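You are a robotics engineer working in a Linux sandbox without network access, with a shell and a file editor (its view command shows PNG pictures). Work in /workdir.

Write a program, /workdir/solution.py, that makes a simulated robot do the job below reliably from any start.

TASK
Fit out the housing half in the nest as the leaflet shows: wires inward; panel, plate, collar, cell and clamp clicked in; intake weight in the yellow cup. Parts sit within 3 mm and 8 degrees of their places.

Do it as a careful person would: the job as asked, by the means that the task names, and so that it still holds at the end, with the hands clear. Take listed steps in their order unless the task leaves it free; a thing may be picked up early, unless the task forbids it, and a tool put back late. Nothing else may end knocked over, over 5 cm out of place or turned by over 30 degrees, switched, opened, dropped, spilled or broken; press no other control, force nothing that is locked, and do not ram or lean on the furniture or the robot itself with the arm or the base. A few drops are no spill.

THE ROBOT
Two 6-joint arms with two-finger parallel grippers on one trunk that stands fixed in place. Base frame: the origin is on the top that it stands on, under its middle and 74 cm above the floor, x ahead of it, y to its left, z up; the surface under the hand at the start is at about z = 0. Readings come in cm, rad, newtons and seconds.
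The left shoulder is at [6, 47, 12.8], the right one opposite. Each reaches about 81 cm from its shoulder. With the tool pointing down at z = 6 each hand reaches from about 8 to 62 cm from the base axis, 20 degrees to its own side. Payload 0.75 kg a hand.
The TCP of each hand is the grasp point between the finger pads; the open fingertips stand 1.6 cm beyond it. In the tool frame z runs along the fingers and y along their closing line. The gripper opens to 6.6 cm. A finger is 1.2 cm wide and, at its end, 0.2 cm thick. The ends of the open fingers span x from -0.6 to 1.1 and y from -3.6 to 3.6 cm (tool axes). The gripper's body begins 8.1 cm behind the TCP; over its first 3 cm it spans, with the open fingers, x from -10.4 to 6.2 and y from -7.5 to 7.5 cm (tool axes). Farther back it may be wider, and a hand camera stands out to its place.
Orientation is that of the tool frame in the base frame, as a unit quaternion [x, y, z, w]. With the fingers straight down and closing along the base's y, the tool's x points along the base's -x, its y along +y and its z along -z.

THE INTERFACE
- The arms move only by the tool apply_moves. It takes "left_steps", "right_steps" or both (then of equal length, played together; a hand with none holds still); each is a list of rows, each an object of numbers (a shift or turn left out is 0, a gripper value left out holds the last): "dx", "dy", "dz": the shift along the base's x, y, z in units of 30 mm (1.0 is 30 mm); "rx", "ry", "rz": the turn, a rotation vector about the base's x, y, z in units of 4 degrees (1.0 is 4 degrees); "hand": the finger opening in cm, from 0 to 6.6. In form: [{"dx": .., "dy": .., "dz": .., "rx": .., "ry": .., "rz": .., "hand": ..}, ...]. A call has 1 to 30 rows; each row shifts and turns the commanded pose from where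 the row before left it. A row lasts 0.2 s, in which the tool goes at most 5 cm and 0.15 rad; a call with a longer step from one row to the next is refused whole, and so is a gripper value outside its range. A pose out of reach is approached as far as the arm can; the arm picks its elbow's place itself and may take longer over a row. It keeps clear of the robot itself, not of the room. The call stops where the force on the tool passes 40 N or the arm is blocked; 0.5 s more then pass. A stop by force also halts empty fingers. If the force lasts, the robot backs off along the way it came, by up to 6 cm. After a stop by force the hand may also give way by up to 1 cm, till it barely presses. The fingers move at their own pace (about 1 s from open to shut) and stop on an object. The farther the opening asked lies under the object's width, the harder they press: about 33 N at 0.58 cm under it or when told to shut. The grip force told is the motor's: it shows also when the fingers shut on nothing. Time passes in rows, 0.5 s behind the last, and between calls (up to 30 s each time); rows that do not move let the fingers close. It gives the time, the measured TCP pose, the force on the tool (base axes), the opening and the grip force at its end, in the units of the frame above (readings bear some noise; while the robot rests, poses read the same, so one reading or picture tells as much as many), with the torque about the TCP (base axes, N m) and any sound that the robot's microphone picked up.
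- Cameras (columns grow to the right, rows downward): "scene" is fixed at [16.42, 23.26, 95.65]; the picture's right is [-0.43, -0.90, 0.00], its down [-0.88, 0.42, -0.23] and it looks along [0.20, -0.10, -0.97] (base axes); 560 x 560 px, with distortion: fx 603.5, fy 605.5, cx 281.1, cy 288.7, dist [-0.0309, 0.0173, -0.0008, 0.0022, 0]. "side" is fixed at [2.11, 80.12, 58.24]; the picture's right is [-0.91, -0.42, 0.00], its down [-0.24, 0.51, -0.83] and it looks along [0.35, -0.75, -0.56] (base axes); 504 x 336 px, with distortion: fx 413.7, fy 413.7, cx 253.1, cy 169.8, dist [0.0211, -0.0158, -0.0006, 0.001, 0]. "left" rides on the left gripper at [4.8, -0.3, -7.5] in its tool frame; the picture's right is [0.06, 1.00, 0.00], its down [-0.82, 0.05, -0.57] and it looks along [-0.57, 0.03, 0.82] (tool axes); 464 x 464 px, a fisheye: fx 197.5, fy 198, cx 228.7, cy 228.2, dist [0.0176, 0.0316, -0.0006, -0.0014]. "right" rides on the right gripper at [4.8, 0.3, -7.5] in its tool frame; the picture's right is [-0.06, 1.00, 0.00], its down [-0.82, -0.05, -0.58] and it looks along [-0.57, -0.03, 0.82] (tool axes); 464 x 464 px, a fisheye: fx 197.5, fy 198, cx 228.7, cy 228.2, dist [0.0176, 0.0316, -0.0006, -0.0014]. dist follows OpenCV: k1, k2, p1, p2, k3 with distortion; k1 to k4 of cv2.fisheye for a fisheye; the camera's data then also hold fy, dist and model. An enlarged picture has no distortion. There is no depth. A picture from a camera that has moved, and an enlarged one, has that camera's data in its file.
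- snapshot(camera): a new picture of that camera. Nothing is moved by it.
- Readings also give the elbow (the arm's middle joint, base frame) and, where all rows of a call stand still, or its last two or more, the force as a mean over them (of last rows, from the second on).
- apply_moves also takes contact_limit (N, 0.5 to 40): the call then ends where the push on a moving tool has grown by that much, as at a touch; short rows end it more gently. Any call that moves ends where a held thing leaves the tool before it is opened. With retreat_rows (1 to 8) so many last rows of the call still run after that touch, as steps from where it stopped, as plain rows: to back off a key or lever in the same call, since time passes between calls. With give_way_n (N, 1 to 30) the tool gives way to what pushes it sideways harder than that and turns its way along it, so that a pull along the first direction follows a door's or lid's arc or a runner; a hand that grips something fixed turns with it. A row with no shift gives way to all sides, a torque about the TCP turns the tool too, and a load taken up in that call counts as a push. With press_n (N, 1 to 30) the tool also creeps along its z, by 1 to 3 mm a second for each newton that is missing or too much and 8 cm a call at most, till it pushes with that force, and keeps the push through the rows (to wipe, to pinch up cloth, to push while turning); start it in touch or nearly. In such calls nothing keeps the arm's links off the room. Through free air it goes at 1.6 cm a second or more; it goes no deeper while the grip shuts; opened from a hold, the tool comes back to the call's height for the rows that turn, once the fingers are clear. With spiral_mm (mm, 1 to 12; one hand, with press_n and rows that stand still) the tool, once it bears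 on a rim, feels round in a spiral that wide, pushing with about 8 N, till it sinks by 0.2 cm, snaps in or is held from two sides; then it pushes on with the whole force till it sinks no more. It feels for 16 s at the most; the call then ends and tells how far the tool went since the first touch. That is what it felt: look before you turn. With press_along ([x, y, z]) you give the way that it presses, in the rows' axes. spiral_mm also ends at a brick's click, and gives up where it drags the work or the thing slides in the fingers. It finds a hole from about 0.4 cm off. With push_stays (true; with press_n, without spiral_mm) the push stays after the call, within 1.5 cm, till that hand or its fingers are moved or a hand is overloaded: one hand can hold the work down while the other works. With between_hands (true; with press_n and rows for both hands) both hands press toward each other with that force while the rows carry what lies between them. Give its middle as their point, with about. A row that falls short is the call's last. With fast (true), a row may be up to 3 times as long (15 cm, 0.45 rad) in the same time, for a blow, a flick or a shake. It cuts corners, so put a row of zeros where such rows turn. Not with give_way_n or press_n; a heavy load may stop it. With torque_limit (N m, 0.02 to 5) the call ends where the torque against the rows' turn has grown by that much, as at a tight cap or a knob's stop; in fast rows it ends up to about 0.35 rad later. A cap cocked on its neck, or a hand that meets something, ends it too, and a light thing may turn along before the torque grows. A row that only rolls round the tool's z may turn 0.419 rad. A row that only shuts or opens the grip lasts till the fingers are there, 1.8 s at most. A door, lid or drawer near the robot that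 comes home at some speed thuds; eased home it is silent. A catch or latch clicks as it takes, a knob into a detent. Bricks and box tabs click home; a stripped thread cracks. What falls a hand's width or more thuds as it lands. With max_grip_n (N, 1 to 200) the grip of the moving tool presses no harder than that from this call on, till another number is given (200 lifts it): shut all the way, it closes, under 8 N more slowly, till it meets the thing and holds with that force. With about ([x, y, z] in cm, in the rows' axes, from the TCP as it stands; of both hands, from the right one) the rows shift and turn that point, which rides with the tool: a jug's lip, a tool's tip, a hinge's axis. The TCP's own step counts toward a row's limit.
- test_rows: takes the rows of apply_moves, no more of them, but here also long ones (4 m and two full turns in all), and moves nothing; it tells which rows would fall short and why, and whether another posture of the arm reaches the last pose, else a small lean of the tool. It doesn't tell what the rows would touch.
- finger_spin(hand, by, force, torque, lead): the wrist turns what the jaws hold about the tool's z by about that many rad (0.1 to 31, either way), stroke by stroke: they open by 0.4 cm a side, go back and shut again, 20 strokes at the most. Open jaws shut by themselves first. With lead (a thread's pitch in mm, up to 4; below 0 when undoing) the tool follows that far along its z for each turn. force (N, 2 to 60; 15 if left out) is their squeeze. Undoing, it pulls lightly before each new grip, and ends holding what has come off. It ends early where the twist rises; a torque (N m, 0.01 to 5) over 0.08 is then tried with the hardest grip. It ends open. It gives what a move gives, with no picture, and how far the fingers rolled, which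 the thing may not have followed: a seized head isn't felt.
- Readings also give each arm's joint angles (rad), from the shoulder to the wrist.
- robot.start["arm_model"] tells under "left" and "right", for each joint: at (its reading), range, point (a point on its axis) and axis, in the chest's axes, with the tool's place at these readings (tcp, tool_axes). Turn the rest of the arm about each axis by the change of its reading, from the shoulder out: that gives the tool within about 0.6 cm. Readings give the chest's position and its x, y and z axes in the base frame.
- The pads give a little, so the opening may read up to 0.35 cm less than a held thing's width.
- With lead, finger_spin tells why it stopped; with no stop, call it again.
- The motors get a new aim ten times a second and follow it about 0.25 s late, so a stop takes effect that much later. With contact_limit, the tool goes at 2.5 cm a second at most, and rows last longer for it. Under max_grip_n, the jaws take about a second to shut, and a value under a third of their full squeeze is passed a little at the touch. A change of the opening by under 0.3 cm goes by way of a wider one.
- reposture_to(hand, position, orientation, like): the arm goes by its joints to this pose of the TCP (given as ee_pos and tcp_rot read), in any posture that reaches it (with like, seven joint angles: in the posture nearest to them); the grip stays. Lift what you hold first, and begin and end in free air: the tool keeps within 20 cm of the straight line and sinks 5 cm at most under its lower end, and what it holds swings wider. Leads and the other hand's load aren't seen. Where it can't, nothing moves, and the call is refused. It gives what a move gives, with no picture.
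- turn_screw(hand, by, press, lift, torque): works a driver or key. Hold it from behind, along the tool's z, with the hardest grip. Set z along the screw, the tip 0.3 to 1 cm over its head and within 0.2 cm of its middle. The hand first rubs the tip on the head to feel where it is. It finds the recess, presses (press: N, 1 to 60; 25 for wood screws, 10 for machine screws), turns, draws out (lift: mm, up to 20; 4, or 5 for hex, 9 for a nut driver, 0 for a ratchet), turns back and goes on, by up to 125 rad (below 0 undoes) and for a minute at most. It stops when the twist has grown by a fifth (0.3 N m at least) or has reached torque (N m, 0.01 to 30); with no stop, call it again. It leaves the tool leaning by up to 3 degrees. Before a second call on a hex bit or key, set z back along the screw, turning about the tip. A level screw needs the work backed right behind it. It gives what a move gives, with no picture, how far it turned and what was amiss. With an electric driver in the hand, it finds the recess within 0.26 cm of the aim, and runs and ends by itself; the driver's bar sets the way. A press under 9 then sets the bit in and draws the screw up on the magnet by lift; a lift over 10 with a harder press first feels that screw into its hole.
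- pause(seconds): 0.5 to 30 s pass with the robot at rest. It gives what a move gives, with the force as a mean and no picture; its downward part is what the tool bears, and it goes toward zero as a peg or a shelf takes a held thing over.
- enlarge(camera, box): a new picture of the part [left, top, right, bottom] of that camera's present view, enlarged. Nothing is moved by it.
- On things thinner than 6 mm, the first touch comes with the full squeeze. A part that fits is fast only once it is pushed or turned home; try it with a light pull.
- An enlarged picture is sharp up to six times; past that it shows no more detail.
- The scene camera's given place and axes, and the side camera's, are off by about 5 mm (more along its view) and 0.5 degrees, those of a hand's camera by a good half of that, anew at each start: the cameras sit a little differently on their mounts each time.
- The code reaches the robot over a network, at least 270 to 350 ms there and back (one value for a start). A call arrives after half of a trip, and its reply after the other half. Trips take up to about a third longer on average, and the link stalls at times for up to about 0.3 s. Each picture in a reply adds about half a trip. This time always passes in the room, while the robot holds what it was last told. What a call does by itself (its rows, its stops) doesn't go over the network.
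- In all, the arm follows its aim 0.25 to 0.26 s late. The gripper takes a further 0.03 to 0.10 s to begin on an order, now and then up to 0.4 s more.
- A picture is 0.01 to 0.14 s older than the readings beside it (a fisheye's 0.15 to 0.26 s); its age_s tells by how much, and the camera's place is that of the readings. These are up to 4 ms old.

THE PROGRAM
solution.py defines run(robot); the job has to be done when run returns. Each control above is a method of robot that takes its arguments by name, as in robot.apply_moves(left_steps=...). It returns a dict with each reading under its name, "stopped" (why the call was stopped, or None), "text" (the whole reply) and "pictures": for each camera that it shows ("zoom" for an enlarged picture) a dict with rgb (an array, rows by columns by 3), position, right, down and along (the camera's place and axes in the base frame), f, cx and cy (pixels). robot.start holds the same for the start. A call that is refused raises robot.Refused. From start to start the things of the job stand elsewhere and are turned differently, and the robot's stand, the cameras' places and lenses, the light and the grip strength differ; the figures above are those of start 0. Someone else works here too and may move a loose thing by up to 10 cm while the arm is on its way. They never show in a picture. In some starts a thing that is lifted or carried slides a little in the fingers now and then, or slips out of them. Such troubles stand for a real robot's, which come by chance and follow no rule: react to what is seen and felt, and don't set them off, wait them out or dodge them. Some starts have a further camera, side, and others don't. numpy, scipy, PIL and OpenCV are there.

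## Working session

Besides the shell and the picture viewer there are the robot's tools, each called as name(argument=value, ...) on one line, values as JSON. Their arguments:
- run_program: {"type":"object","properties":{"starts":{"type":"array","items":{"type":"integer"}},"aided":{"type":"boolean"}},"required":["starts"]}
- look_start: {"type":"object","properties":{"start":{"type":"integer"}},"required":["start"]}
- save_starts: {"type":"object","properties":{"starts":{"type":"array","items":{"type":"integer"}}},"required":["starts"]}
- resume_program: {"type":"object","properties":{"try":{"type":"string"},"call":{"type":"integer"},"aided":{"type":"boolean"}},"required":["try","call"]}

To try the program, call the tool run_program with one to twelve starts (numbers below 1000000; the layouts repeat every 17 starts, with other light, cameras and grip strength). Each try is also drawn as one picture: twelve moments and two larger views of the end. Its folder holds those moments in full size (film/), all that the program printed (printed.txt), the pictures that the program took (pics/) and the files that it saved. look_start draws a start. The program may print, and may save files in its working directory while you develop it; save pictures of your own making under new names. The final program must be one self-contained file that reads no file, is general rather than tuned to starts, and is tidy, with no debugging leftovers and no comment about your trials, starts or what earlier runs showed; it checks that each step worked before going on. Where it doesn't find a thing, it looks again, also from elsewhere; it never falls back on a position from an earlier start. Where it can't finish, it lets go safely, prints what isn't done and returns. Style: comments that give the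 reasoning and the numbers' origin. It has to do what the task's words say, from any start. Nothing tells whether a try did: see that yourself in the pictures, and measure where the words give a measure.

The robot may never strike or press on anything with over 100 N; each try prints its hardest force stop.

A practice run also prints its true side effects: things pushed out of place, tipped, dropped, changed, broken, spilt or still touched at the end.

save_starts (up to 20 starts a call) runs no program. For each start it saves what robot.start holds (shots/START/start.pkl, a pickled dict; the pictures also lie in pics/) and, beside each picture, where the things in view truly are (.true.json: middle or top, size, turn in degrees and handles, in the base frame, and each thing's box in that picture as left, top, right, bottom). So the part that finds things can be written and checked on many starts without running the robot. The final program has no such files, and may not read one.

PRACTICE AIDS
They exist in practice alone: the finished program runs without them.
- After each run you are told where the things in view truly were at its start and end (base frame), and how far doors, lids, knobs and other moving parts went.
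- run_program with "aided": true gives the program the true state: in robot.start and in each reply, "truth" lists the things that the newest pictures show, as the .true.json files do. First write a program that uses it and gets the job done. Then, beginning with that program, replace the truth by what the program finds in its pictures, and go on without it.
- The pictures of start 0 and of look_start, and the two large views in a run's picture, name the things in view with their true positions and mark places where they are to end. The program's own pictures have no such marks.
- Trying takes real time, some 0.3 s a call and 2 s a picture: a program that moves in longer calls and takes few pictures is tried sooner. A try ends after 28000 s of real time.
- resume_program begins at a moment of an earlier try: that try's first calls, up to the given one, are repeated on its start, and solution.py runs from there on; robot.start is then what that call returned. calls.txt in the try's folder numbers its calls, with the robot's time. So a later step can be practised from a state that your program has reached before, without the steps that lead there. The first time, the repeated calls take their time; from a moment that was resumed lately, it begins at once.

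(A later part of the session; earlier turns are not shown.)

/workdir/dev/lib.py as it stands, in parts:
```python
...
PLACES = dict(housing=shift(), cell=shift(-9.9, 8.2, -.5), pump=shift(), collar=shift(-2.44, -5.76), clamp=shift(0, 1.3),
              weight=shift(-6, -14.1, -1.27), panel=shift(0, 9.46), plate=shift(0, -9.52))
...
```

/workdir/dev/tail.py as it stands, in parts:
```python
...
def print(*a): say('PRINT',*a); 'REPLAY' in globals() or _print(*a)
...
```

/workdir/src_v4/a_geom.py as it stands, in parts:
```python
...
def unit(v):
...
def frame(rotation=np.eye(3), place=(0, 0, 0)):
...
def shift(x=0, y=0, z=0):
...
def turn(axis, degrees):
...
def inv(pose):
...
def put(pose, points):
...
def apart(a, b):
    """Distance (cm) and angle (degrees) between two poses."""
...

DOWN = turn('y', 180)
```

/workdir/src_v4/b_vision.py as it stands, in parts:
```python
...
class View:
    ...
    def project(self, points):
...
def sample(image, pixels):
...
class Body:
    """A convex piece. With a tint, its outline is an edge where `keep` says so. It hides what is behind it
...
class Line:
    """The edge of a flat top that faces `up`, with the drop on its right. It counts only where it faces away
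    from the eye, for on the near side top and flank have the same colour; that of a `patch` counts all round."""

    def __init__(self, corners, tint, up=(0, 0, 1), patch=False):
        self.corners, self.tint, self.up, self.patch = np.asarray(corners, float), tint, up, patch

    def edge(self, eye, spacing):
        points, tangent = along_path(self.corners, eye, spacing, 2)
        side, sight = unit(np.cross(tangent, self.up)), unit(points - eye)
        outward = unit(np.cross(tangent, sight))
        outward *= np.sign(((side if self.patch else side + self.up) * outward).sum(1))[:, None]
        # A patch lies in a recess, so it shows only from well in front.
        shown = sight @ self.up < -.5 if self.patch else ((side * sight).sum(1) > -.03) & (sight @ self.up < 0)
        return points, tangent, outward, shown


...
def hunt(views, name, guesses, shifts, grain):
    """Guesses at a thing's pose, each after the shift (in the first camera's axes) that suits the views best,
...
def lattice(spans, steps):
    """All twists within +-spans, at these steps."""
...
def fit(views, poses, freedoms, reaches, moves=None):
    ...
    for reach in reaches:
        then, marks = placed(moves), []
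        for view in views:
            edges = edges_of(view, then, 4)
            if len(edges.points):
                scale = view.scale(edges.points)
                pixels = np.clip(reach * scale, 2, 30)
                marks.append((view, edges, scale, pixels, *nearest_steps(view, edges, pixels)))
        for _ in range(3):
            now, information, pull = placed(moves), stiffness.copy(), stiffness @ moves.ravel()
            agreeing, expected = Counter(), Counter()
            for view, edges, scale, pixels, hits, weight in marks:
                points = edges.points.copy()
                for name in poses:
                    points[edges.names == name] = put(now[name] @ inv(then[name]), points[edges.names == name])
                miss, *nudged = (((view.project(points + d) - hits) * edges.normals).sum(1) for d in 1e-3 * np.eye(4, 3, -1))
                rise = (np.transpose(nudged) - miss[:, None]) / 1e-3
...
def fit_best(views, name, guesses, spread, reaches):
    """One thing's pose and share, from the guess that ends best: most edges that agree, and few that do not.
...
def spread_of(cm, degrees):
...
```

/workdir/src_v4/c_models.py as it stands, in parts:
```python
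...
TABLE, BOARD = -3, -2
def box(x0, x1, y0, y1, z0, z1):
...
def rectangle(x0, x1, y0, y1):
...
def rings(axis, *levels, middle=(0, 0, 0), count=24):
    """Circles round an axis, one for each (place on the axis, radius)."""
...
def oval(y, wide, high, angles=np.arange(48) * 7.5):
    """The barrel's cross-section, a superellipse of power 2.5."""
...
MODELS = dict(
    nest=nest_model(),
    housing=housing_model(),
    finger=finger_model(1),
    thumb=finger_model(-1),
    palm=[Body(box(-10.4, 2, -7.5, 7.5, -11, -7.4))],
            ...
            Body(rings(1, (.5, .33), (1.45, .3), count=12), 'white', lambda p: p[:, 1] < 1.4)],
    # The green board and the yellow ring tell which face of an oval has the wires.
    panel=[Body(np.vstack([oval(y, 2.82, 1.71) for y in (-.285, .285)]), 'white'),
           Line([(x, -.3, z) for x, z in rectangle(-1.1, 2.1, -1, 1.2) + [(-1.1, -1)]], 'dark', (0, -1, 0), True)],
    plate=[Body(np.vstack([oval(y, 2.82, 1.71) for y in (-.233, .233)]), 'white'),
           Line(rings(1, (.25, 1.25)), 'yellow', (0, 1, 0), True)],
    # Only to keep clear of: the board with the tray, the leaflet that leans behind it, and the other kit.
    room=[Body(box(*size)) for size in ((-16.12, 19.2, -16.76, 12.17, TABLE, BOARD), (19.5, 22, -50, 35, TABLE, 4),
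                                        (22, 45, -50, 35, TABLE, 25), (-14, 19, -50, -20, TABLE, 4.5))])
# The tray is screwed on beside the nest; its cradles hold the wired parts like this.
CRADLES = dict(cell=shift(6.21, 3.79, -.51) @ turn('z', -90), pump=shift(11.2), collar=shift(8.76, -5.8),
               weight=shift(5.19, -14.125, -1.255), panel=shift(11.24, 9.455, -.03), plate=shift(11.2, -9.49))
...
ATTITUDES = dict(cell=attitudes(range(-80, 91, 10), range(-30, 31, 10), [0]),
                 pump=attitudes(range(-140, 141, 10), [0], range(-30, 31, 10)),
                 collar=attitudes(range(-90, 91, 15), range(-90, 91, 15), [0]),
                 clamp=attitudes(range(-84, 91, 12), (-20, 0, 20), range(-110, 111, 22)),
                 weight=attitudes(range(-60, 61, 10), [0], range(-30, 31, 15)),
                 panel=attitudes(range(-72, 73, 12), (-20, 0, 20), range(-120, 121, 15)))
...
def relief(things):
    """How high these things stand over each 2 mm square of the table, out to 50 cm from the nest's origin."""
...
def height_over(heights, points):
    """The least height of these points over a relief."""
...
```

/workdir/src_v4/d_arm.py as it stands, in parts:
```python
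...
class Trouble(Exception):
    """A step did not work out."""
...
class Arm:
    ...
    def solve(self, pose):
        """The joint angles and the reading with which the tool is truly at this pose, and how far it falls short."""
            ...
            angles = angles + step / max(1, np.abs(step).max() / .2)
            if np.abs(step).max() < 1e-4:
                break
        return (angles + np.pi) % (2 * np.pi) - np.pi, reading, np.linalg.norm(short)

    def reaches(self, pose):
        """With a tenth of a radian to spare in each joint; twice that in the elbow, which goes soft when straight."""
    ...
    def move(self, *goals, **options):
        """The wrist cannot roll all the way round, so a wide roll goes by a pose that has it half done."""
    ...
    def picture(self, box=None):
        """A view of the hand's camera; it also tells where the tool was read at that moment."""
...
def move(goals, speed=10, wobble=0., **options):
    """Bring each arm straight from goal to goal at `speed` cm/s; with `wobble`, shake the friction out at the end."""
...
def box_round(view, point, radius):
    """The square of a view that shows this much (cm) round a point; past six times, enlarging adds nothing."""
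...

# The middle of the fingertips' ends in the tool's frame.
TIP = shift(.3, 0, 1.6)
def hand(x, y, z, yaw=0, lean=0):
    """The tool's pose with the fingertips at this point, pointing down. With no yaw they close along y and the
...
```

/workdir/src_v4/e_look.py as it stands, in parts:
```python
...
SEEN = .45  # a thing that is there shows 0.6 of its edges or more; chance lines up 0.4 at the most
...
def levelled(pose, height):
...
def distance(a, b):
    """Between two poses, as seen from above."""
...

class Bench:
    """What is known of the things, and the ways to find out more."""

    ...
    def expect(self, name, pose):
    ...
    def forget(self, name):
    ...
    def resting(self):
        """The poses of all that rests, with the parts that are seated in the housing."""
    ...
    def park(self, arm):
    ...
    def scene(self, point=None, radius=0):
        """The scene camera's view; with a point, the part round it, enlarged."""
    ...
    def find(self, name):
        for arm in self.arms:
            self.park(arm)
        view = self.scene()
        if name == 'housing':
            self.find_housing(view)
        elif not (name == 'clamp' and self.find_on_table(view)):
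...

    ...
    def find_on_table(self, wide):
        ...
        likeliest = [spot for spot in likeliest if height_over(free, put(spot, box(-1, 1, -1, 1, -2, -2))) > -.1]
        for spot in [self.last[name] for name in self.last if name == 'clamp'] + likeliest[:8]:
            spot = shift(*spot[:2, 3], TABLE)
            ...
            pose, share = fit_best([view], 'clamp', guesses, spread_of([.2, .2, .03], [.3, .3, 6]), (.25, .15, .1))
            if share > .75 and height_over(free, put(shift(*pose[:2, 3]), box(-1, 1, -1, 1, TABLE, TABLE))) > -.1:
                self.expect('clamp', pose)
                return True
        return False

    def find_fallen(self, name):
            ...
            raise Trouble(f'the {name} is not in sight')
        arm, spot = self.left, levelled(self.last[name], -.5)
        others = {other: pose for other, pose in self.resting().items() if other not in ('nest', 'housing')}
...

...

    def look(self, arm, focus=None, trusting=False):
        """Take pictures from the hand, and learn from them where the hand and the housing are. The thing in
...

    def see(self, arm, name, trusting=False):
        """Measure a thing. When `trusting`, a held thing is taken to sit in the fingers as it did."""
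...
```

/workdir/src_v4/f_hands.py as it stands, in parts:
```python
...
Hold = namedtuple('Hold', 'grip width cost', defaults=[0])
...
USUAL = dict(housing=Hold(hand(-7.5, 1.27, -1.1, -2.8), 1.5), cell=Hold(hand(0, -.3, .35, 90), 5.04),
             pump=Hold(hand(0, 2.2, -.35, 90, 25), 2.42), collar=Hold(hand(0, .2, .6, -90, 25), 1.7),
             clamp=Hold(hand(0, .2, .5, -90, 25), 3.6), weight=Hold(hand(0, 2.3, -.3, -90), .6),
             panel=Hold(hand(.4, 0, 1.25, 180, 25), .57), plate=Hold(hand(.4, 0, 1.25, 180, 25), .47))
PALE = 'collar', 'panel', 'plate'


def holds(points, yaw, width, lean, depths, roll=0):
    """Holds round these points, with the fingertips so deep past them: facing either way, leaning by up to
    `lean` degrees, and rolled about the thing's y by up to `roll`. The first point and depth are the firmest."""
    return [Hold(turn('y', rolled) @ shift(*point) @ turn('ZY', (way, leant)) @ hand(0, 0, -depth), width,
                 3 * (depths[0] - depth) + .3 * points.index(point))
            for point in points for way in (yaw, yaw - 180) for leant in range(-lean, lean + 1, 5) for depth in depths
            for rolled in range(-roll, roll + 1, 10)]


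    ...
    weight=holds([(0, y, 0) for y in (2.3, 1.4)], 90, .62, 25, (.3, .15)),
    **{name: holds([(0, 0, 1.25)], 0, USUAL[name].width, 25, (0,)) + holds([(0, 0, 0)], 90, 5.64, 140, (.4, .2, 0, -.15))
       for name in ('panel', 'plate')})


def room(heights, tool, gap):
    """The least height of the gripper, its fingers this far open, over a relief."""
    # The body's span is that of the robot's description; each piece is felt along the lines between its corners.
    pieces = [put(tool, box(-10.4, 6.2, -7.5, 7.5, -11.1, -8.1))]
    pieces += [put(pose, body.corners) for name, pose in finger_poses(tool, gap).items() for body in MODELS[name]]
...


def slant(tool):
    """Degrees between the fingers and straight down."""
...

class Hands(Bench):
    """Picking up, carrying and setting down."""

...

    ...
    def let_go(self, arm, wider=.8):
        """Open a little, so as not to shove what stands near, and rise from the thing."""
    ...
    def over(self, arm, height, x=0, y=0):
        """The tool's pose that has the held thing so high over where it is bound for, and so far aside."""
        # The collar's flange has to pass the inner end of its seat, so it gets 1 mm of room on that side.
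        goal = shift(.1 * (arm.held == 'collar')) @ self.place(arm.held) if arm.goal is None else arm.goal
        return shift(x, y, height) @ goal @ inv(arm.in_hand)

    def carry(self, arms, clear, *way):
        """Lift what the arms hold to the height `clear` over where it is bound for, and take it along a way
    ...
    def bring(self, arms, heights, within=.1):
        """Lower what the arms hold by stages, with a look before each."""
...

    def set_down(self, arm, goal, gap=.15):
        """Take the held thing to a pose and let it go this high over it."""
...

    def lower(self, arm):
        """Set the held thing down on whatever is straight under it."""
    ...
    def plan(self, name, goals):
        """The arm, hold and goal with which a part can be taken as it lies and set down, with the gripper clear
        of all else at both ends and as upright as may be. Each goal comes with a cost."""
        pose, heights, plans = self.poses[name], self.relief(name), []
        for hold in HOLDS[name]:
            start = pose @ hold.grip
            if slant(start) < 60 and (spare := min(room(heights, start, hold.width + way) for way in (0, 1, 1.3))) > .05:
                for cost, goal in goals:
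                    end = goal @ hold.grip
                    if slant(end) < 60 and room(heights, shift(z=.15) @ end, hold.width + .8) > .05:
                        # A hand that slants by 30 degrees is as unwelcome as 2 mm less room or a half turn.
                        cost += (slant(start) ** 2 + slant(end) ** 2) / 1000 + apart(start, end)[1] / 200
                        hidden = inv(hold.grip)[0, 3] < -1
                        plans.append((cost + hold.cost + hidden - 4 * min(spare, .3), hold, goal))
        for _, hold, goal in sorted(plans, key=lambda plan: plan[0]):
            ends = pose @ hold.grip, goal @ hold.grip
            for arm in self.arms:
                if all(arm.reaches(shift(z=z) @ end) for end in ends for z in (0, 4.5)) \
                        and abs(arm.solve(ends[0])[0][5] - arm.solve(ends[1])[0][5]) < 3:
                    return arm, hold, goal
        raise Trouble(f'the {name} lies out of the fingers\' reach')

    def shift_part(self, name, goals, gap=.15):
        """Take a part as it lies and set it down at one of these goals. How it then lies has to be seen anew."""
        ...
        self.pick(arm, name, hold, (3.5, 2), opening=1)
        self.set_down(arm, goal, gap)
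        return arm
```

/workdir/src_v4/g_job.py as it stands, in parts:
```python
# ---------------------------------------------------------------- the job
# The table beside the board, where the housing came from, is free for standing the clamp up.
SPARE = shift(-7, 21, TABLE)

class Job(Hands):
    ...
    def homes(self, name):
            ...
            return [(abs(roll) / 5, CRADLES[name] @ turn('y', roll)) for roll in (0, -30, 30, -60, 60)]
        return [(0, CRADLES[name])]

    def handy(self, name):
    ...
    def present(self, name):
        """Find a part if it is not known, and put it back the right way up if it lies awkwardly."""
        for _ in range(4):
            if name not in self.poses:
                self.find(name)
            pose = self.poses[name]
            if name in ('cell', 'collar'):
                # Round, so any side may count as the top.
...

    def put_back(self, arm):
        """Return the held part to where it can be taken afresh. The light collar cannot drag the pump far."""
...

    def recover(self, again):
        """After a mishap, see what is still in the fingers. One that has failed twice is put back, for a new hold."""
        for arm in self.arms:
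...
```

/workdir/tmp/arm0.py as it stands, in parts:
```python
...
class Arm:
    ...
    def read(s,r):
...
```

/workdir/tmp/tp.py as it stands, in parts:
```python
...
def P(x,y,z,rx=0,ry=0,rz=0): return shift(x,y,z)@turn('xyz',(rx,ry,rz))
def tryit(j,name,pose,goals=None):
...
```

View /workdir/tmp/m.png

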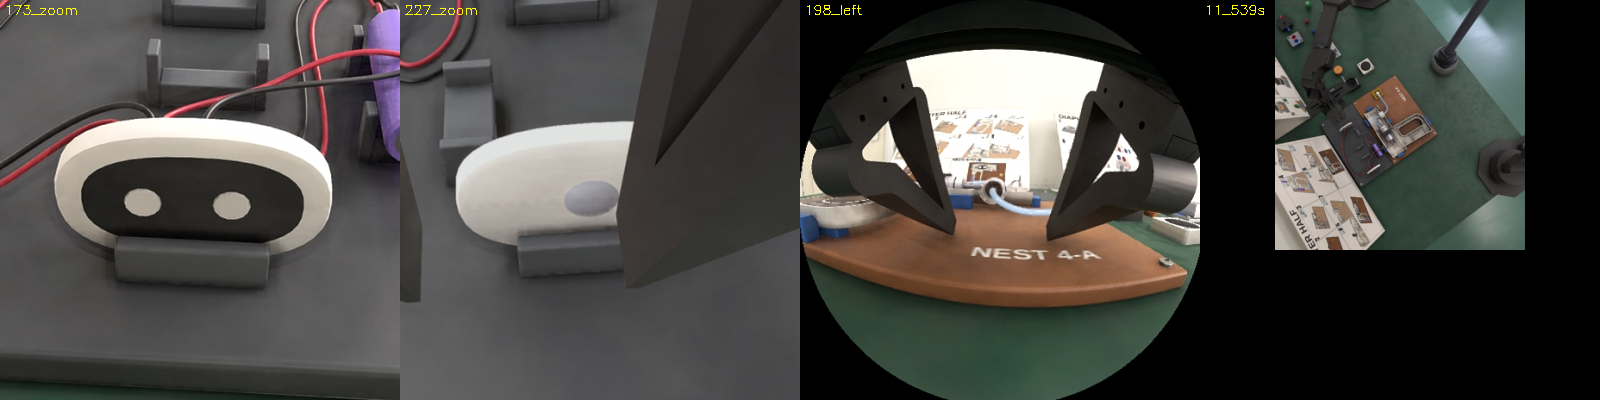

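```bash
cd /workdir && python3 - <<'E'
import re
def sub(f,a,b,n=1):
    s=open(f).read(); assert s.count(a)>=1,(f,a); assert n!=1 or s.count(a)==1,(f,a,s.count(a)); open(f,'w').write(s.replace(a,b))
B,C,D,E_,F,G=['src/'+x for x in('b_vision.py','c_models.py','d_arm.py','e_look.py','f_hands.py','g_job.py')]
sub(B,'''for on the near side top and flank have the same colour; that of a `patch` counts all round."""

    def __init__(self, corners, tint, up=(0, 0, 1), patch=False):
        self.corners, self.tint, self.up, self.patch = np.asarray(corners, float), tint, up, patch
''','''for on the near side top and flank have the same colour."""

    def __init__(self, corners, tint):
        self.corners, self.tint = np.asarray(corners, float), tint
''')
sub(B,'The edge of a flat top that faces `up`, with','The edge of a flat top, with')
sub(B,'''unit(np.cross(tangent, self.up)), unit(points - eye)''','''unit(np.cross(tangent, UP)), unit(points - eye)''')
sub(B,'''        outward *= np.sign(((side if self.patch else side + self.up) * outward).sum(1))[:, None]
        # A patch lies in a recess, so it shows only from well in front.
        shown = sight @ self.up < -.5 if self.patch else ((side * sight).sum(1) > -.03) & (sight @ self.up < 0)
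        return points, tangent, outward, shown
''','''        outward *= np.sign(((side + UP) * outward).sum(1))[:, None]
        return points, tangent, outward, ((side * sight).sum(1) > -.03) & (sight @ UP < 0)
''')
sub('src/a_geom.py',"DOWN = turn('y', 180)\n","UP, DOWN = np.array([0, 0, 1]), turn('y', 180)\n")
sub(C,'''    # The green board and the yellow ring tell which face of an oval has the wires.
    panel=[Body(np.vstack([oval(y, 2.82, 1.71) for y in (-.285, .285)]), 'white'),
           Line([(x, -.3, z) for x, z in rectangle(-1.1, 2.1, -1, 1.2) + [(-1.1, -1)]], 'dark', (0, -1, 0), True)],
    plate=[Body(np.vstack([oval(y, 2.82, 1.71) for y in (-.233, .233)]), 'white'),
           Line(rings(1, (.25, 1.25)), 'yellow', (0, 1, 0), True)],
    # Only to keep clear of: the board with the tray, the leaflet that leans behind it, and the other kit.
    room=[Body(box(*size)) for size in ((-16.12, 19.2, -16.76, 12.17, TABLE, BOARD), (19.5, 22, -50, 35, TABLE, 4),
                                        (22, 45, -50, 35, TABLE, 25), (-14, 19, -50, -20, TABLE, 4.5))])
''','''    panel=[Body(np.vstack([oval(y, 2.82, 1.71) for y in (-.285, .285)]), 'white')],
    plate=[Body(np.vstack([oval(y, 2.82, 1.71) for y in (-.233, .233)]), 'white')],
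    # Only to keep clear of: the board with the tray, the leaflet that leans behind it, the other kit, and the trunk.
    room=[Body(box(*size)) for size in ((-16.12, 19.2, -16.76, 12.17, TABLE, BOARD), (19.5, 22, -50, 35, TABLE, 4),
                                        (22, 45, -50, 35, TABLE, 25), (-14, 19, -50, -20, TABLE, 4.5), (-45, -29, -17, -3, TABLE, 99))])
# The side of each oval, along its y, that has the wires.
OVALS = dict(panel=-1, plate=1)
''')
# room() moves next to the arm, and takes in the wrist
s=open(F).read(); i=s.index('def room('); j=s.index('class Hands('); block=s[i:j]; open(F,'w').write(s[:i]+s[j:])
block=block.replace("pieces = [put(tool, box(-10.4, 6.2, -7.5, 7.5, -11.1, -8.1))]","pieces = [put(tool, box(-10.4, 6.2, -7.5, 7.5, -11.1, -8.1)), put(tool, box(-4, 4, -4, 4, -24, -11.1))]")
block=block.replace("# The body's span is that of the robot's description; each piece is felt along the lines between its corners.","# The body's span is that of the robot's description, with the wrist behind it. Each piece is felt along the\n    # lines between its corners.")
open(D,'a').write('\n\n'+block.rstrip('\n')+'\n')
sub(D,"# The middle of the fingertips' ends in the tool's frame.","# A point on the fingertips' ends, which span x from 0.1 to 1.1 in the tool's frame.")

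sub(E_,'''        for spot in [self.last[name] for name in self.last if name == 'clamp'] + likeliest[:8]:''','''        best = SEEN
        for spot in [self.last[name] for name in self.last if name == 'clamp'] + likeliest[:8]:''')
sub(E_,'''            if share > .75 and height_over(free, put(shift(*pose[:2, 3]), box(-1, 1, -1, 1, TABLE, TABLE))) > -.1:
                self.expect('clamp', pose)
                return True
        return False
''','''            if share > best and height_over(free, put(shift(*pose[:2, 3]), box(-1, 1, -1, 1, TABLE, TABLE))) > -.1:
                best = share
                self.expect('clamp', pose)
            if best > .75:
                break
        if best < .6:
            self.poses.pop('clamp', None)
            self.level.discard('clamp')
        return 'clamp' in self.poses
''')
s=open(E_).read(); i=s.index("        arm, spot = self.left, levelled(self.last[name], -.5)"); j=s.index("    def look(self")
s=s[:i]+'''        spot = levelled(self.last[name], -.5)
        others = {other: pose for other, pose in self.resting().items() if other not in ('nest', 'housing')}
        above = self.scene(spot[:3, 3], 11.5)
        above.hiders = [(MODELS[other], pose) for other, pose in others.items()]
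        likely = hunt([above], name, [spot @ way for way in ATTITUDES[name][::2]], lattice([8, 8, 0, 0, 0, 0], [.25] * 6), .25)
        for _ in range(3):
            # The leaflet, past the tray's far edge, is full of pictures of the parts.
            likely = [pose for pose in likely if pose[0, 3] < 18 and all(distance(pose, other) > 1.2 for other in others.values())]
            if not likely:
                break
            middle = likely[0][:3, 3]
            others['tried', len(others)] = likely[0]
            views = self.views_of(middle)
            pose, share = self.pose_in(views, name, [shift(*middle - spot[:3, 3]) @ spot @ way for way in ATTITUDES[name]])
            if share > .55:
                self.poses[name] = right_way_up(views[0], name, pose) if name in OVALS else pose
                return
        raise Trouble(f'the {name} is not in sight')

    def views_of(self, point):
        """Enlarged views of a point: from above, and from two sides that a hand has room for."""
        for arm in self.arms:
            self.park(arm)
        views, heights = [self.scene(point, 5)], relief(self.resting())
        # 4 cm back, the fingers are out of the way and the camera looks down at about 45 degrees.
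        stands = [hand(*point[:2], 5, yaw, lean) @ shift(x=4) for lean in (-8, 10) for yaw in (-90, 0, -160, 60)]
        for arm in self.arms:
            for stand in [stand for stand in stands if arm.reaches(stand) and room(heights, stand, 6.6) > 1][:2]:
                arm.move(stand, gap=6.6, speed=12)
                self.look(arm)
                views.append(arm.picture(box_round(self.near, point, 5.5)))
            if len(views) > 1:
                break
        return views

    def pose_in(self, views, name, guesses):
        guesses = hunt(views, name, guesses, lattice([.8, .8, 2.1, 0, 0, 0], [.2, .2, .3, 1, 1, 1]), .2)
        for view in views:
            view.hiders = view.hiders + [(MODELS[other], pose) for other, pose in self.resting().items()]
        return fit_best(views, name, guesses[:10], spread_of(.3, 8), (.4, .25, .15, .1))

'''+s[j:]
s=s.replace('''class Bench:''','''def right_way_up(view, name, pose):
    """An oval's outline is alike from both faces. The wired one bears a green or a yellow circuit board,
    while the other is black and white."""
    facing = unit(put(inv(pose), view.pose[:3, 3]))[1]
    face = np.array([oval(.2 * np.sign(facing), 1.8 * size, 1.1 * size) for size in np.linspace(.4, 1, 8)])
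    _, green, blue = cv2.split(sample(np.float32(view.rgb), view.project(put(pose, face))))
    wired = np.mean(green - blue > .12 * (green + blue) + 2) > .15
    return pose @ turn('x', 180) if abs(facing) > .5 and wired != (facing * OVALS[name] > 0) else pose


class Bench:''')
open(E_,'w').write(s)

sub(F,'''def holds(points, yaw, width, lean, depths, roll=0):
    """Holds round these points, with the fingertips so deep past them: facing either way, leaning by up to
    `lean` degrees, and rolled about the thing's y by up to `roll`. The first point and depth are the firmest."""
    return [Hold(turn('y', rolled) @ shift(*point) @ turn('ZY', (way, leant)) @ hand(0, 0, -depth), width,
                 3 * (depths[0] - depth) + .3 * points.index(point))
            for point in points for way in (yaw, yaw - 180) for leant in range(-lean, lean + 1, 5) for depth in depths
            for rolled in range(-roll, roll + 1, 10)]
''','''def holds(points, yaw, width, lean, depths, roll=0, asides=(0,)):
    """Holds round these points, with the fingertips so deep past them and their middle so far aside: facing either way,
    leaning by up to `lean` degrees, and rolled about the thing's y by up to `roll`. What is listed first is firmest."""
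    return [Hold(turn('y', rolled) @ shift(*point) @ turn('ZY', (way, leant)) @ hand(.3 + aside, 0, -depth), width,
                 3 * (depths[0] - depth) + .3 * points.index(point) + abs(aside))
            for point in points for way in (yaw, yaw - 180) for leant in range(-lean, lean + 1, 5) for depth in depths
            for rolled in range(-roll, roll + 1, 10) for aside in asides]
''')
sub(F,'''    **{name: holds([(0, 0, 1.25)], 0, USUAL[name].width, 25, (0,)) + holds([(0, 0, 0)], 90, 5.64, 140, (.4, .2, 0, -.15))
       for name in ('panel', 'plate')})''','''    # To stand up an oval that lies flat, the hand has to slant by 45 degrees, and only a corner of each fingertip gets low enough.
    **{name: holds([(0, 0, 1.25)], 0, USUAL[name].width, 50, (0,)) + holds([(0, 0, 0)], 90, 5.64, 140, (.4, .2, .1), 0, (0, -.4, .4))
       for name in OVALS})''')
sub(F,'''so it gets 1 mm of room on that side.
        goal = shift(.1 * (arm.held == 'collar'))''','''and the right hand skids 1.4 mm that way as it presses.
        goal = shift(.22 * (arm.held == 'collar'))''')
s=open(F).read(); i=s.index("    def set_down("); j=s.index("    def lower(")
s=s[:i]+'''    def set_down(self, goals, gap=.15):
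        """Take what each of these arms holds to a pose, and let it go this high over it."""
        arms = list(goals)
        for arm in arms:
            arm.goal = goals[arm]
        now, goal = arm.pose @ arm.in_hand, arm.goal
        if distance(now, goal) < 1.5 and apart(now, goal)[1] < 20:
            self.carry(arms, 1.3, [1.3])
            self.bring(arms, (gap,))
        else:
            # 4 cm over the housing's rim, the longest part clears all that is fitted.
            clear = max(4, min(now[2, 3] + 2.5, 5)) - goal[2, 3]
            self.carry(arms, clear, [clear], [2.4])
            self.bring(arms, (1.5, gap))
        for arm in arms[::-1]:
            self.let_go(arm)

'''+s[j:]
s=s.replace("self.set_down(arm, goal, gap)","self.set_down({arm: goal}, gap)")
open(F,'w').write(s)

sub(G,'''# The table beside the board, where the housing came from, is free for standing the clamp up.
SPARE = shift(-7, 21, TABLE)''','''# The table beside the board, where the housing came from, is free for standing the clamp up.
SPARE = shift(-7, 21, TABLE)''')
sub(G,'''        return [(0, CRADLES[name])]
''','''        if name in OVALS:
            # Once the panel is fitted, its cradle serves the plate too. Where the hand has no room to slant,
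            # an oval is first laid on the table beside the tray, which is still within its wires' reach.
            cradles = [(0, CRADLES[name])] + [(1, CRADLES['panel'])] * ('panel' in self.inside)
            return cradles + [(8, shift(x, 15, TABLE + .35) @ turn('x', tilt)) for x in (8, 10) for tilt in (90, -90)]
        return [(0, CRADLES[name])]
''')
sub(G,'''        for _ in range(3):
            if name in self.poses:
                self.see(arm, name)
            else:
                self.find(name)
''','''        for _ in range(4):
            if name not in self.poses or self.look(arm, name)[name] < SEEN:
                self.forget(name)
                self.find(name)
''')
s=open(G).read(); i=s.index("    def put_back("); j=s.index("    def recover(")
s=s[:i]+'''    def put_back(self):
        """Return what is held to where it can be taken afresh. The light collar cannot drag the pump far."""
        arms = [arm for arm in self.arms if arm.held]
        names = [arm.held for arm in arms]
        if names == ['collar'] and arms[0].goal is None and distance(arms[0].pose, CRADLES['collar']) > 3.5:
            self.lower(arms[0])
        elif arms:
            usual = dict(CRADLES, clamp=SPARE @ shift(z=.9))
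            self.set_down({arm: usual[arm.held] if arm.goal is None else arm.goal for arm in arms})
        for name in names:
            self.forget(name)

'''+s[j:]
s=s.replace('''                for arm in self.arms:
                    if arm.held:
                        self.put_back(arm)
''','''                self.put_back()
''')
s=s.replace('''        for arm in self.arms:
            stays = arm.held == 'housing' or arm.held == 'pump' and 'collar' in self.inside
            if arm.held and (arm.goal is not None or again % 2 == 0 and not stays):
                self.put_back(arm)
''','''        stays = self.left.held == 'housing' or self.left.held == 'pump' and 'collar' in self.inside
        if again % 3 == 0 and not stays or any(arm.held and arm.goal is not None for arm in self.arms):
            self.put_back()
''').replace("One that has failed twice is put back","One that has failed three times is put back")
open(G,'w').write(s)
E
cat tmp/dv.py | head -20; python3 build.py dev/tail.py tmp/main.py; cat >> tmp/tp.py <<'E'
    print('--- more')
    for p in (P(10,15,-2.65,90),P(10,15,-2.65,-90),P(8,15,-2.65,90),P(8,15,-2.65,-90),P(11.4,-9.35,.31,0,20),P(11.4,-9.35,.31,0,-20),P(0,-12.5,-1.2,70),P(1,-8,0,-80),P(6.5,-9,-1.5,-80,0,30)): tryit(j,'plate',p)
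    del j.poses['plate']; j.inside.discard('panel'); j.poses['plate']=CRADLES['plate']
    for p in (P(2,14.8,-2.6,-90,0,-36),P(5.9,11.6,-1.65,-90,0,14),P(6.86,13,-2.04,-114),P(8,15,-2.65,90),P(8,15,-2.65,-90),P(-3,12,-1,-60),P(0,7,0,80)): tryit(j,'panel',p)
E
cd tmp && python3 tp.py | sed 's/  */ /g; s/\. / /g; s/\[ /[/g; s/ \]/]/g' | cut -c1-150
```

```text
import sys; sys.path.insert(0,'/workdir/dev'); sys.path.insert(0,'/workdir/tmp')
from ortho import *
def load(f):
    d=pickle.load(open(f,'rb')); vs=[]
    for x in d['views']:
        v=View.__new__(View); v.__dict__.update(x); v.channels={}; vs.append(v)
    d['views']=vs; d['hiders']=[[(MODELS[k],P) for k,P in h] for h in d['hiders']]
    for v,h in zip(vs,d['hiders']): v.hiders=h
    t=[t for t in d['truth'] if d['name'] in t['name'].split()[-1]]
    d['true']=(np.array(t[0]['centre'])-[35.5,10,3],t[0]['yaw']+90,t[0]['tilt']) if t else None
    return d
cell True 1.8399999999999999
panel True 3.1354763476518603
plate True 2.571016917978034
pump True 1.56547634765186
collar True 1.020419900317238
cell [-8.6 6.9 0.2 0 -2 -2] handy True left 5.04 tip [-0 0.3 0.1] slant 2 0 lean -1.0 room 0.81 goal [6 4 -1 0 0 -90.] 0.4s
cell [5.4 4.2 -0.3 0 -10 -127] handy True left 5.04 tip [-0 0.3 0.1] slant 10 0 lean -1.0 room 0.32 goal [6 4 -1 0 0 -90.] 0.4s
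cell [1 7.2 0 0 -20 -1] handy True left 1.43 tip [0.2 -0 -0.4] slant 10 10 lean -1.0 room 0.72 goal [6 4 -1 0 0 -90.] 0.8s
cell [0 6.5 -1.2 0 0 -80] handy False the cell lies out of the fingers' reach
cell [2 0 -0.5 0 0 -90] handy True left 5.04 tip [0 0.3 0.1] slant 5 5 lean 1.0 room 0.27 goal [6 4 -1 0 0 -90.] 0.4s
cell [7 -1.5 -1.3 0 0 -20] handy False left 1.43 tip [0.3 -0 -0.4] slant 0 0 lean -1.0 room 0.32 goal [6 4 -1 0 0 -90.] 0.5s
pump [11.3 -1 -0.1 -10 2 2] handy True left 2.42 tip [-0 2.5 -0.4] slant 5 5 lean 1.0 room 1.01 goal [11 0 0 0 0 0.] 2.7s
pump [8 1 -0.7 0 40 -112] handy False left 2.42 tip [0.2 1.5 -0.3] slant 10 30 lean -1.0 room 0.58 goal [11 0 0 0 0 0.] 2.8s
pump [0 0.5 0.3 5 20 5] handy False left 2.42 tip [0.1 2.5 -0.4] slant 5 20 lean -1.0 room 1.24 goal [11 0 0 0 0 0.] 4.3s
pump [0 0.5 0 0 10 0] handy False left 2.42 tip [0 2.5 -0.2] slant 0 10 lean -1.0 room 1.0 goal [0 0 0 0 0 0.] 2.3s
collar [8.8 -5.1 0.3 -0 15 -15] handy False left 2.55 tip [-0.4 0 -0.4] slant 5 10 lean -1.0 room 0.51 goal [9 -6 0 0 0 0.] 0.5s
collar [8 -7.8 -0.7 0 0 30] handy False left 1.7 tip [-0 -0.2 0.6] slant 5 5 lean -1.0 room 0.49 goal [9 -6 0 0 0 0.] 0.9s
collar [7 -7 -1.1 0 85 0] handy False the collar lies out of the fingers' reach
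clamp [-7.7 21.6 -2.2 -90 0 -5] handy False left 3.6 tip [0 0.4 0.5] slant 40 50 lean 1.0 room 0.25 goal [-7 21 -2 0 0 0.] 1.5s
clamp [-20 9 -2.2 -90 0 -27] handy False left 3.6 tip [0 0.4 0.5] slant 40 50 lean 1.0 room 0.25 goal [-7 21 -2 0 0 -30.] 1.2s
clamp [-20 9 -2.2 90 0 60] handy False left 3.6 tip [0 -0.4 0.6] slant 30 60 lean 1.0 room 0.29 goal [-7 21 -2 0 0 90.] 1.7s
clamp [-7.5 7.8 -0.1 71 0 -3] handy False left 3.6 tip [-0 0.4 0.6] slant 36 35 lean -1.0 room 0.13 goal [-7 21 -2 0 0 0.] 0.6s
clamp [-10 -8 -1.2 90 0 30] handy False left 3.6 tip [-0 -0.3 0.8] slant 0 0 lean -1.0 room 0.5 goal [-7 21 -2 90 0 30.] 1.1s
clamp [0 7 -1 90 0 10.] handy False left 3.6 tip [0 0.3 0.2] slant 5 5 lean 1.0 room 0.46 goal [-7 21 -2 90 0 0.] 0.5s
weight [-5.6 -14.1 -1.3 0 0 4] handy True left 0.62 tip [-0 2.6 -0.2] slant 5 5 lean 1.0 room 0.31 goal [-6 -14 -1 0 0 0.] 0.4s
weight [-3.5 -13 -1.3 0 0 14] handy False the weight lies out of the fingers' reach
panel [11 8.4 0 48 0 0] handy False left 5.64 tip [0 -0.4 -0.2] slant 23 25 lean 1.0 room 1.44 goal [11 9 -0 0 0 0.] 1.3s
panel [11 10.6 -0.3 -50 0 0] handy False left 5.64 tip [0 0.4 -0.2] slant 25 25 lean 1.0 room 1.13 goal [11 9 -0 0 0 0.] 1.2s
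panel [11 7 -1.3 80 0 0] handy False left 5.64 tip [0 -0.2 -0.4] slant 35 45 lean 1.0 room 0.31 goal [11 9 -0 0 0 0.] 1.1s
panel [11 12 -1.7 -100 0 0] handy False left 5.64 tip [-0 0.2 -0.3] slant 0 10 lean -1.0 room 0.2 goal [8 15 -3 -90 0 0.] 1.9s
panel [6.5 9 -1.6 -90 0 0] handy False the panel lies out of the fingers' reach
panel [0 7 0 85 0 10.] handy False the panel lies out of the fingers' reach
plate [11 -8.4 0 -48 0 0] handy False left 5.64 tip [0 0.4 -0.2] slant 23 25 lean 1.0 room 1.44 goal [11 9 -0 0 0 0.] 14.1s
plate [11 -10.6 -0.3 50 0 0] handy False left 5.64 tip [-0 -0.1 -0.8] slant 20 20 lean 1.0 room 1.02 goal [8 15 -3 90 0 0.] 67.1s
plate [11 -12.2 -1.7 90 0 0] handy False left 5.64 tip [-0 -0.1 0.1] slant 20 20 lean 1.0 room 0.15 goal [8 15 -3 90 0 0.] 25.8s
plate [12 -6.8 -1.7 -90 0 0] handy False the plate lies out of the fingers' reach
plate [6.8 -11 -1.7 90 0 20] handy False the plate lies out of the fingers' reach
--- more
plate [10 15 -2.6 90 0 0] handy False left 5.64 tip [0 -0 -0.1] slant 35 55 lean 1.0 room 0.21 goal [11 -9 0 0 0 0.] 1.0s
plate [10 15 -2.6 -90 0 0] handy False left 5.64 tip [-0 -0.4 -0.6] slant 50 40 lean -1.0 room 0.14 goal [11 9 -0 0 0 0.] 1.6s
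plate [8 15 -2.6 90 0 0] handy False left 5.64 tip [-0 0.3 -0.7] slant 40 50 lean -1.0 room 0.13 goal [11 9 -0 0 0 0.] 1.5s
plate [8 15 -2.6 -90 0 0] handy False left 5.64 tip [-0 -0.4 -0.6] slant 50 40 lean -1.0 room 0.14 goal [11 9 -0 0 0 0.] 1.1s
plate [11.4 -9.4 0.3 0 20 0] handy False left 0.47 tip [-0.2 0 1.1] slant 20 40 lean 1.0 room 2.31 goal [11 -9 0 0 0 0.] 3.5s
plate [11.4 -9.4 0.3 0 -20 0] handy False left 5.64 tip [-0 0.2 -0.4] slant 22 10 lean 1.0 room 0.67 goal [11 -9 0 0 0 0.] 4.3s
plate [0 -12.5 -1.2 70 0 0] handy False left 5.64 tip [-0 -0.4 -0.3] slant 15 5 lean 1.0 room 0.28 goal [8 15 -3 90 0 0.] 15.7s
plate [1 -8 0 -80 0 0.] handy False left 5.64 tip [-0 -0 -0.7] slant 0 10 lean -1.0 room 0.09 goal [8 15 -3 -90 0 0.] 1.0s
plate [6.5 -9 -1.5 -80 0 30] handy False the plate lies out of the fingers' reach
panel [2 14.8 -2.6 -90 0 -36] handy False left 5.64 tip [0 0.1 0.7] slant 0 0 lean -1.0 room 0.29 goal [8 15 -3 -90 0 0.] 1.0s
panel [5.9 11.6 -1.6 -90 0 14] handy False the panel lies out of the fingers' reach
panel [6.9 13 -2 -114 0 0] handy False left 5.64 tip [0 0.4 0.3] slant 19 5 lean 1.0 room 0.42 goal [8 15 -3 -90 0 0.] 1.2s
panel [8 15 -2.6 90 0 0] handy False left 5.64 tip [-0 0.4 -0.6] slant 40 50 lean -1.0 room 0.21 goal [11 9 -0 0 0 0.] 1.4s
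panel [8 15 -2.6 -90 0 0] handy False left 5.64 tip [-0 -0.4 -0.6] slant 50 40 lean -1.0 room 0.14 goal [11 9 -0 0 0 0.] 1.1s
panel [-3 12 -1 -60 0 0.] handy False left 5.64 tip [-0 -0.1 -0.5] slant 30 30 lean -1.0 room 0.4 goal [11 9 -0 0 0 0.] 1.4s
panel [0 7 0 80 0 0.] handy False left 5.64 tip [-0 0 -0.1] slant 35 45 lean 1.0 room 0.4 goal [11 9 -0 0 0 0.] 0.9s
```

```bash
cd /workdir && python3 - <<'E'
def sub(f,a,b,n=1):
    s=open(f).read(); assert s.count(a)==n,(f,a,s.count(a)); open(f,'w').write(s.replace(a,b))
F='src/f_hands.py'
s=open(F).read(); i=s.index("def holds("); j=s.index("class Hands(")
s=s[:i]+'''def holds(points, yaw, width, lean, depths, turns=(np.eye(4),), asides=(0,)):
    """Holds round these points, with the fingertips so deep past them and their middle so far aside. They face either
    way, lean by up to `lean` degrees, and come in each of these turns. What is listed first is firmest."""
    return [Hold(turned @ shift(*point) @ turn('ZY', (way, leant)) @ hand(.3 + aside, 0, -depth), width,
                 3 * (depths[0] - depth) + .3 * points.index(point) + abs(aside))
            for point in points for way in (yaw, yaw - 180) for leant in range(-lean, lean + 1, 5) for depth in depths
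            for turned in turns for aside in asides]


def oval_holds(name):
    """By the faces, by the ends, or across the middle. To stand up an oval that lies flat, the hand takes it by
    the ends and slants by 45 degrees, so that only a corner of each fingertip gets low enough."""
    return (holds([(0, 0, 1.25)], 0, USUAL[name].width, 50, (0,))
            + holds([(0, 0, 0)], 90, 5.64, 140, (.4, .2, .1), asides=(0, -.4, .4))
            + holds([(x, 0, 0) for x in (0, -.9, .9)], 0, 3.4, 15, (.15, 0), [turn('x', 90), turn('x', -90)]))


# The holds for picking up a part that has fallen.
HOLDS = dict(
    cell=holds([(x, 0, 0) for x in (0, -1, 1)], 0, 1.43, 30, (.4, .2)) + holds([(0, 0, 0)], 90, 5.04, 25, (-.1, -.35)),
    pump=holds([(0, y, 0) for y in (2.2, 1.2, .2)], 90, 2.42, 25, (.4, .2), [turn('y', roll) for roll in range(-90, 91, 10)]),
    collar=holds([(0, 0, 0)], 90, 1.7, 25, (-.6,)) + holds([(-.2, 0, 0)], 0, 2.55, 90, (.4, .2)),
    clamp=holds([(0, 0, .5)], 90, 3.6, 140, (.3, 0, -.3)),
    weight=holds([(0, y, 0) for y in (2, 1.2, 2.6)], 90, .62, 25, (.3, .15)) + holds([(0, 0, 0)], 90, 1.44, 15, (.3, 0, -.25)),
    **{name: oval_holds(name) for name in OVALS})


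'''+s[j:]
i=s.index("        pose, heights, plans = self.poses[name]"); j=s.index("    def shift_part")
s=s[:i]+'''        pose, heights, plans = self.poses[name], self.relief(name), []
        for hold in HOLDS[name]:
            start = pose @ hold.grip
            if slant(start) < SLANT and (spare := min(room(heights, start, hold.width + way) for way in (0, 1, 1.3))) > 0:
                for cost, goal in goals:
                    end = goal @ hold.grip
                    if slant(end) < SLANT and room(heights, shift(z=.15) @ end, hold.width + .8) > .05:
                        # A hand that slants by 30 degrees is as unwelcome as 2 mm less room or a half turn.
                        cost += (slant(start) ** 2 + slant(end) ** 2) / 1000 + apart(start, end)[1] / 200
                        hidden = inv(hold.grip)[0, 3] < -1
                        plans.append((cost + hold.cost + hidden - 4 * min(spare, .3), hold, goal))
        for _, hold, goal in sorted(plans, key=lambda plan: plan[0]):
            ends = pose @ hold.grip, goal @ hold.grip
            for arm in self.arms:
                if all(arm.reaches(shift(z=z) @ end) for end in ends for z in (0, 4.5)) \\
                        and abs(arm.solve(ends[0])[0][5] - arm.solve(ends[1])[0][5]) < 3:
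                    return arm, hold, goal
        raise Trouble(f'the {name} lies out of the fingers\\' reach')

'''+s[j:]
s=s.replace("PALE = 'collar', 'panel', 'plate'\n","PALE = 'collar', 'panel', 'plate'\nSLANT = 53  # degrees; at more, the hand's camera comes as low as the fingertips\n")
open(F,'w').write(s)
sub('src/d_arm.py','''            if np.abs(step).max() < 1e-4:
                break''','''            if np.abs(step).max() < 1e-4 or angles[2] < 0:
                break''')
E
cat >> tmp/tp.py <<'E'
    for p in (P(-3.43,-14.1,-1.27,0,0,20),): tryit(j,'weight',p,[(0,PLACES['weight'])])
E
python3 build.py dev/tail.py tmp/main.py; cd tmp; python3 tp.py | sed 's/  */ /g; s/\. / /g; s/\[ /[/g; s/ \]/]/g; s/handy False //' | grep -vE "^(cell|pump|collar)" | cut -c1-150
```

```text
panel True 3.1354763476518603
plate True 2.571016917978034
clamp [-7.7 21.6 -2.2 -90 0 -5] left 3.6 tip [0 0.4 0.5] slant 40 50 lean 1.0 room 0.25 goal [-7 21 -2 0 0 0.] 1.8s
clamp [-20 9 -2.2 -90 0 -27] left 3.6 tip [0 0.4 0.5] slant 40 50 lean 1.0 room 0.25 goal [-7 21 -2 0 0 -30.] 1.4s
clamp [-20 9 -2.2 90 0 60] left 3.6 tip [-0 -0.3 0.8] slant 0 0 lean -1.0 room 0.5 goal [-7 21 -2 90 0 60.] 1.8s
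clamp [-7.5 7.8 -0.1 71 0 -3] left 3.6 tip [-0 0.4 0.6] slant 36 35 lean -1.0 room 0.13 goal [-7 21 -2 0 0 0.] 0.5s
clamp [-10 -8 -1.2 90 0 30] left 3.6 tip [-0 -0.3 0.8] slant 0 0 lean -1.0 room 0.5 goal [-7 21 -2 90 0 30.] 1.1s
clamp [0 7 -1 90 0 10.] left 3.6 tip [0 0.3 0.2] slant 5 5 lean 1.0 room 0.46 goal [-7 21 -2 90 0 0.] 0.5s
weight [-5.6 -14.1 -1.3 0 0 4] handy True left 0.62 tip [-0 2.9 -0.3] slant 0 0 lean -1.0 room 0.43 goal [-6 -14 -1 0 0 0.] 0.4s
weight [-3.5 -13 -1.3 0 0 14] left 0.62 tip [-0 2.3 -0.3] slant 5 5 lean -1.0 room 0.39 goal [-6 -14 -1 0 0 0.] 0.4s
panel [11 8.4 0 48 0 0] left 5.64 tip [0 -0.4 -0.2] slant 23 25 lean 1.0 room 1.44 goal [11 9 -0 0 0 0.] 1.1s
panel [11 10.6 -0.3 -50 0 0] left 5.64 tip [0 0.4 -0.2] slant 25 25 lean 1.0 room 1.13 goal [11 9 -0 0 0 0.] 1.1s
panel [11 7 -1.3 80 0 0] left 5.64 tip [0 -0.2 -0.4] slant 35 45 lean 1.0 room 0.31 goal [11 9 -0 0 0 0.] 1.0s
panel [11 12 -1.7 -100 0 0] left 5.64 tip [-0 0.2 -0.3] slant 0 10 lean -1.0 room 0.2 goal [8 15 -3 -90 0 0.] 0.8s
panel [6.5 9 -1.6 -90 0 0] left 3.4 tip [0.3 0.1 -0] slant 0 0 lean -1.0 room 0.25 goal [8 15 -3 -90 0 0.] 0.7s
panel [0 7 0 85 0 10.] left 3.4 tip [0.6 0.1 0] slant 16 15 lean -1.0 room 0.54 goal [8 15 -3 90 0 0.] 0.8s
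plate [11 -8.4 0 -48 0 0] left 5.64 tip [0 0.4 -0.2] slant 23 25 lean 1.0 room 1.44 goal [11 9 -0 0 0 0.] 9.4s
plate [11 -10.6 -0.3 50 0 0] left 5.64 tip [-0 -0.1 -0.8] slant 20 20 lean 1.0 room 1.02 goal [8 15 -3 90 0 0.] 41.0s
plate [11 -12.2 -1.7 90 0 0] left 5.64 tip [-0 -0.1 0.1] slant 20 20 lean 1.0 room 0.15 goal [8 15 -3 90 0 0.] 28.4s
plate [12 -6.8 -1.7 -90 0 0] the plate lies out of the fingers' reach
plate [6.8 -11 -1.7 90 0 20] left 3.4 tip [-1.2 -0.1 -0] slant 10 10 lean 1.0 room 0.19 goal [8 15 -3 90 0 0.] 19.0s
--- more
plate [10 15 -2.6 90 0 0] left 5.64 tip [-0 0.4 -0.6] slant 50 40 lean -1.0 room 0.01 goal [11 -9 0 0 0 0.] 1.1s
plate [10 15 -2.6 -90 0 0] left 5.64 tip [-0 -0.3 -0.8] slant 50 40 lean -1.0 room 0.02 goal [11 9 -0 0 0 0.] 1.0s
plate [8 15 -2.6 90 0 0] left 5.64 tip [-0 0.3 -0.7] slant 40 50 lean -1.0 room 0.13 goal [11 9 -0 0 0 0.] 1.0s
plate [8 15 -2.6 -90 0 0] left 5.64 tip [-0 -0.3 -0.8] slant 50 40 lean -1.0 room 0.02 goal [11 9 -0 0 0 0.] 1.0s
plate [11.4 -9.4 0.3 0 20 0] left 0.47 tip [-0.2 0 1.1] slant 20 40 lean 1.0 room 2.31 goal [11 -9 0 0 0 0.] 3.6s
plate [11.4 -9.4 0.3 0 -20 0] left 5.64 tip [-0 0.2 -0.4] slant 22 10 lean 1.0 room 0.67 goal [11 -9 0 0 0 0.] 4.1s
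plate [0 -12.5 -1.2 70 0 0] left 5.64 tip [-0 -0.4 -0.3] slant 15 5 lean 1.0 room 0.28 goal [8 15 -3 90 0 0.] 7.1s
plate [1 -8 0 -80 0 0.] left 3.4 tip [1.2 0 -0] slant 10 0 lean -1.0 room 0.73 goal [8 15 -3 -90 0 0.] 0.9s
plate [6.5 -9 -1.5 -80 0 30] the plate lies out of the fingers' reach
panel [2 14.8 -2.6 -90 0 -36] left 3.4 tip [-0.6 0.1 0] slant 0 0 lean -1.0 room 0.25 goal [8 15 -3 -90 0 0.] 1.5s
panel [5.9 11.6 -1.6 -90 0 14] left 3.4 tip [0.3 0.2 -0] slant 0 0 lean -1.0 room 0.2 goal [8 15 -3 -90 0 0.] 1.0s
panel [6.9 13 -2 -114 0 0] left 5.64 tip [0 0.4 0.3] slant 19 5 lean 1.0 room 0.42 goal [8 15 -3 -90 0 0.] 1.4s
panel [8 15 -2.6 90 0 0] left 5.64 tip [-0 0.4 -0.6] slant 40 50 lean -1.0 room 0.21 goal [11 9 -0 0 0 0.] 1.5s
panel [8 15 -2.6 -90 0 0] left 5.64 tip [-0 -0.3 -0.8] slant 50 40 lean -1.0 room 0.02 goal [11 9 -0 0 0 0.] 1.2s
panel [-3 12 -1 -60 0 0.] left 5.64 tip [-0 -0.1 -0.5] slant 30 30 lean -1.0 room 0.4 goal [11 9 -0 0 0 0.] 1.3s
panel [0 7 0 80 0 0.] left 5.64 tip [-0 0 -0.1] slant 35 45 lean 1.0 room 0.4 goal [11 9 -0 0 0 0.] 1.4s
weight [-3.4 -14.1 -1.3 0 0 20] handy True right 0.62 tip [-0 2.9 -0.2] slant 5 5 lean 1.0 room 0.29 goal [-6 -14 -1 0 0 0.] 0.5s
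```

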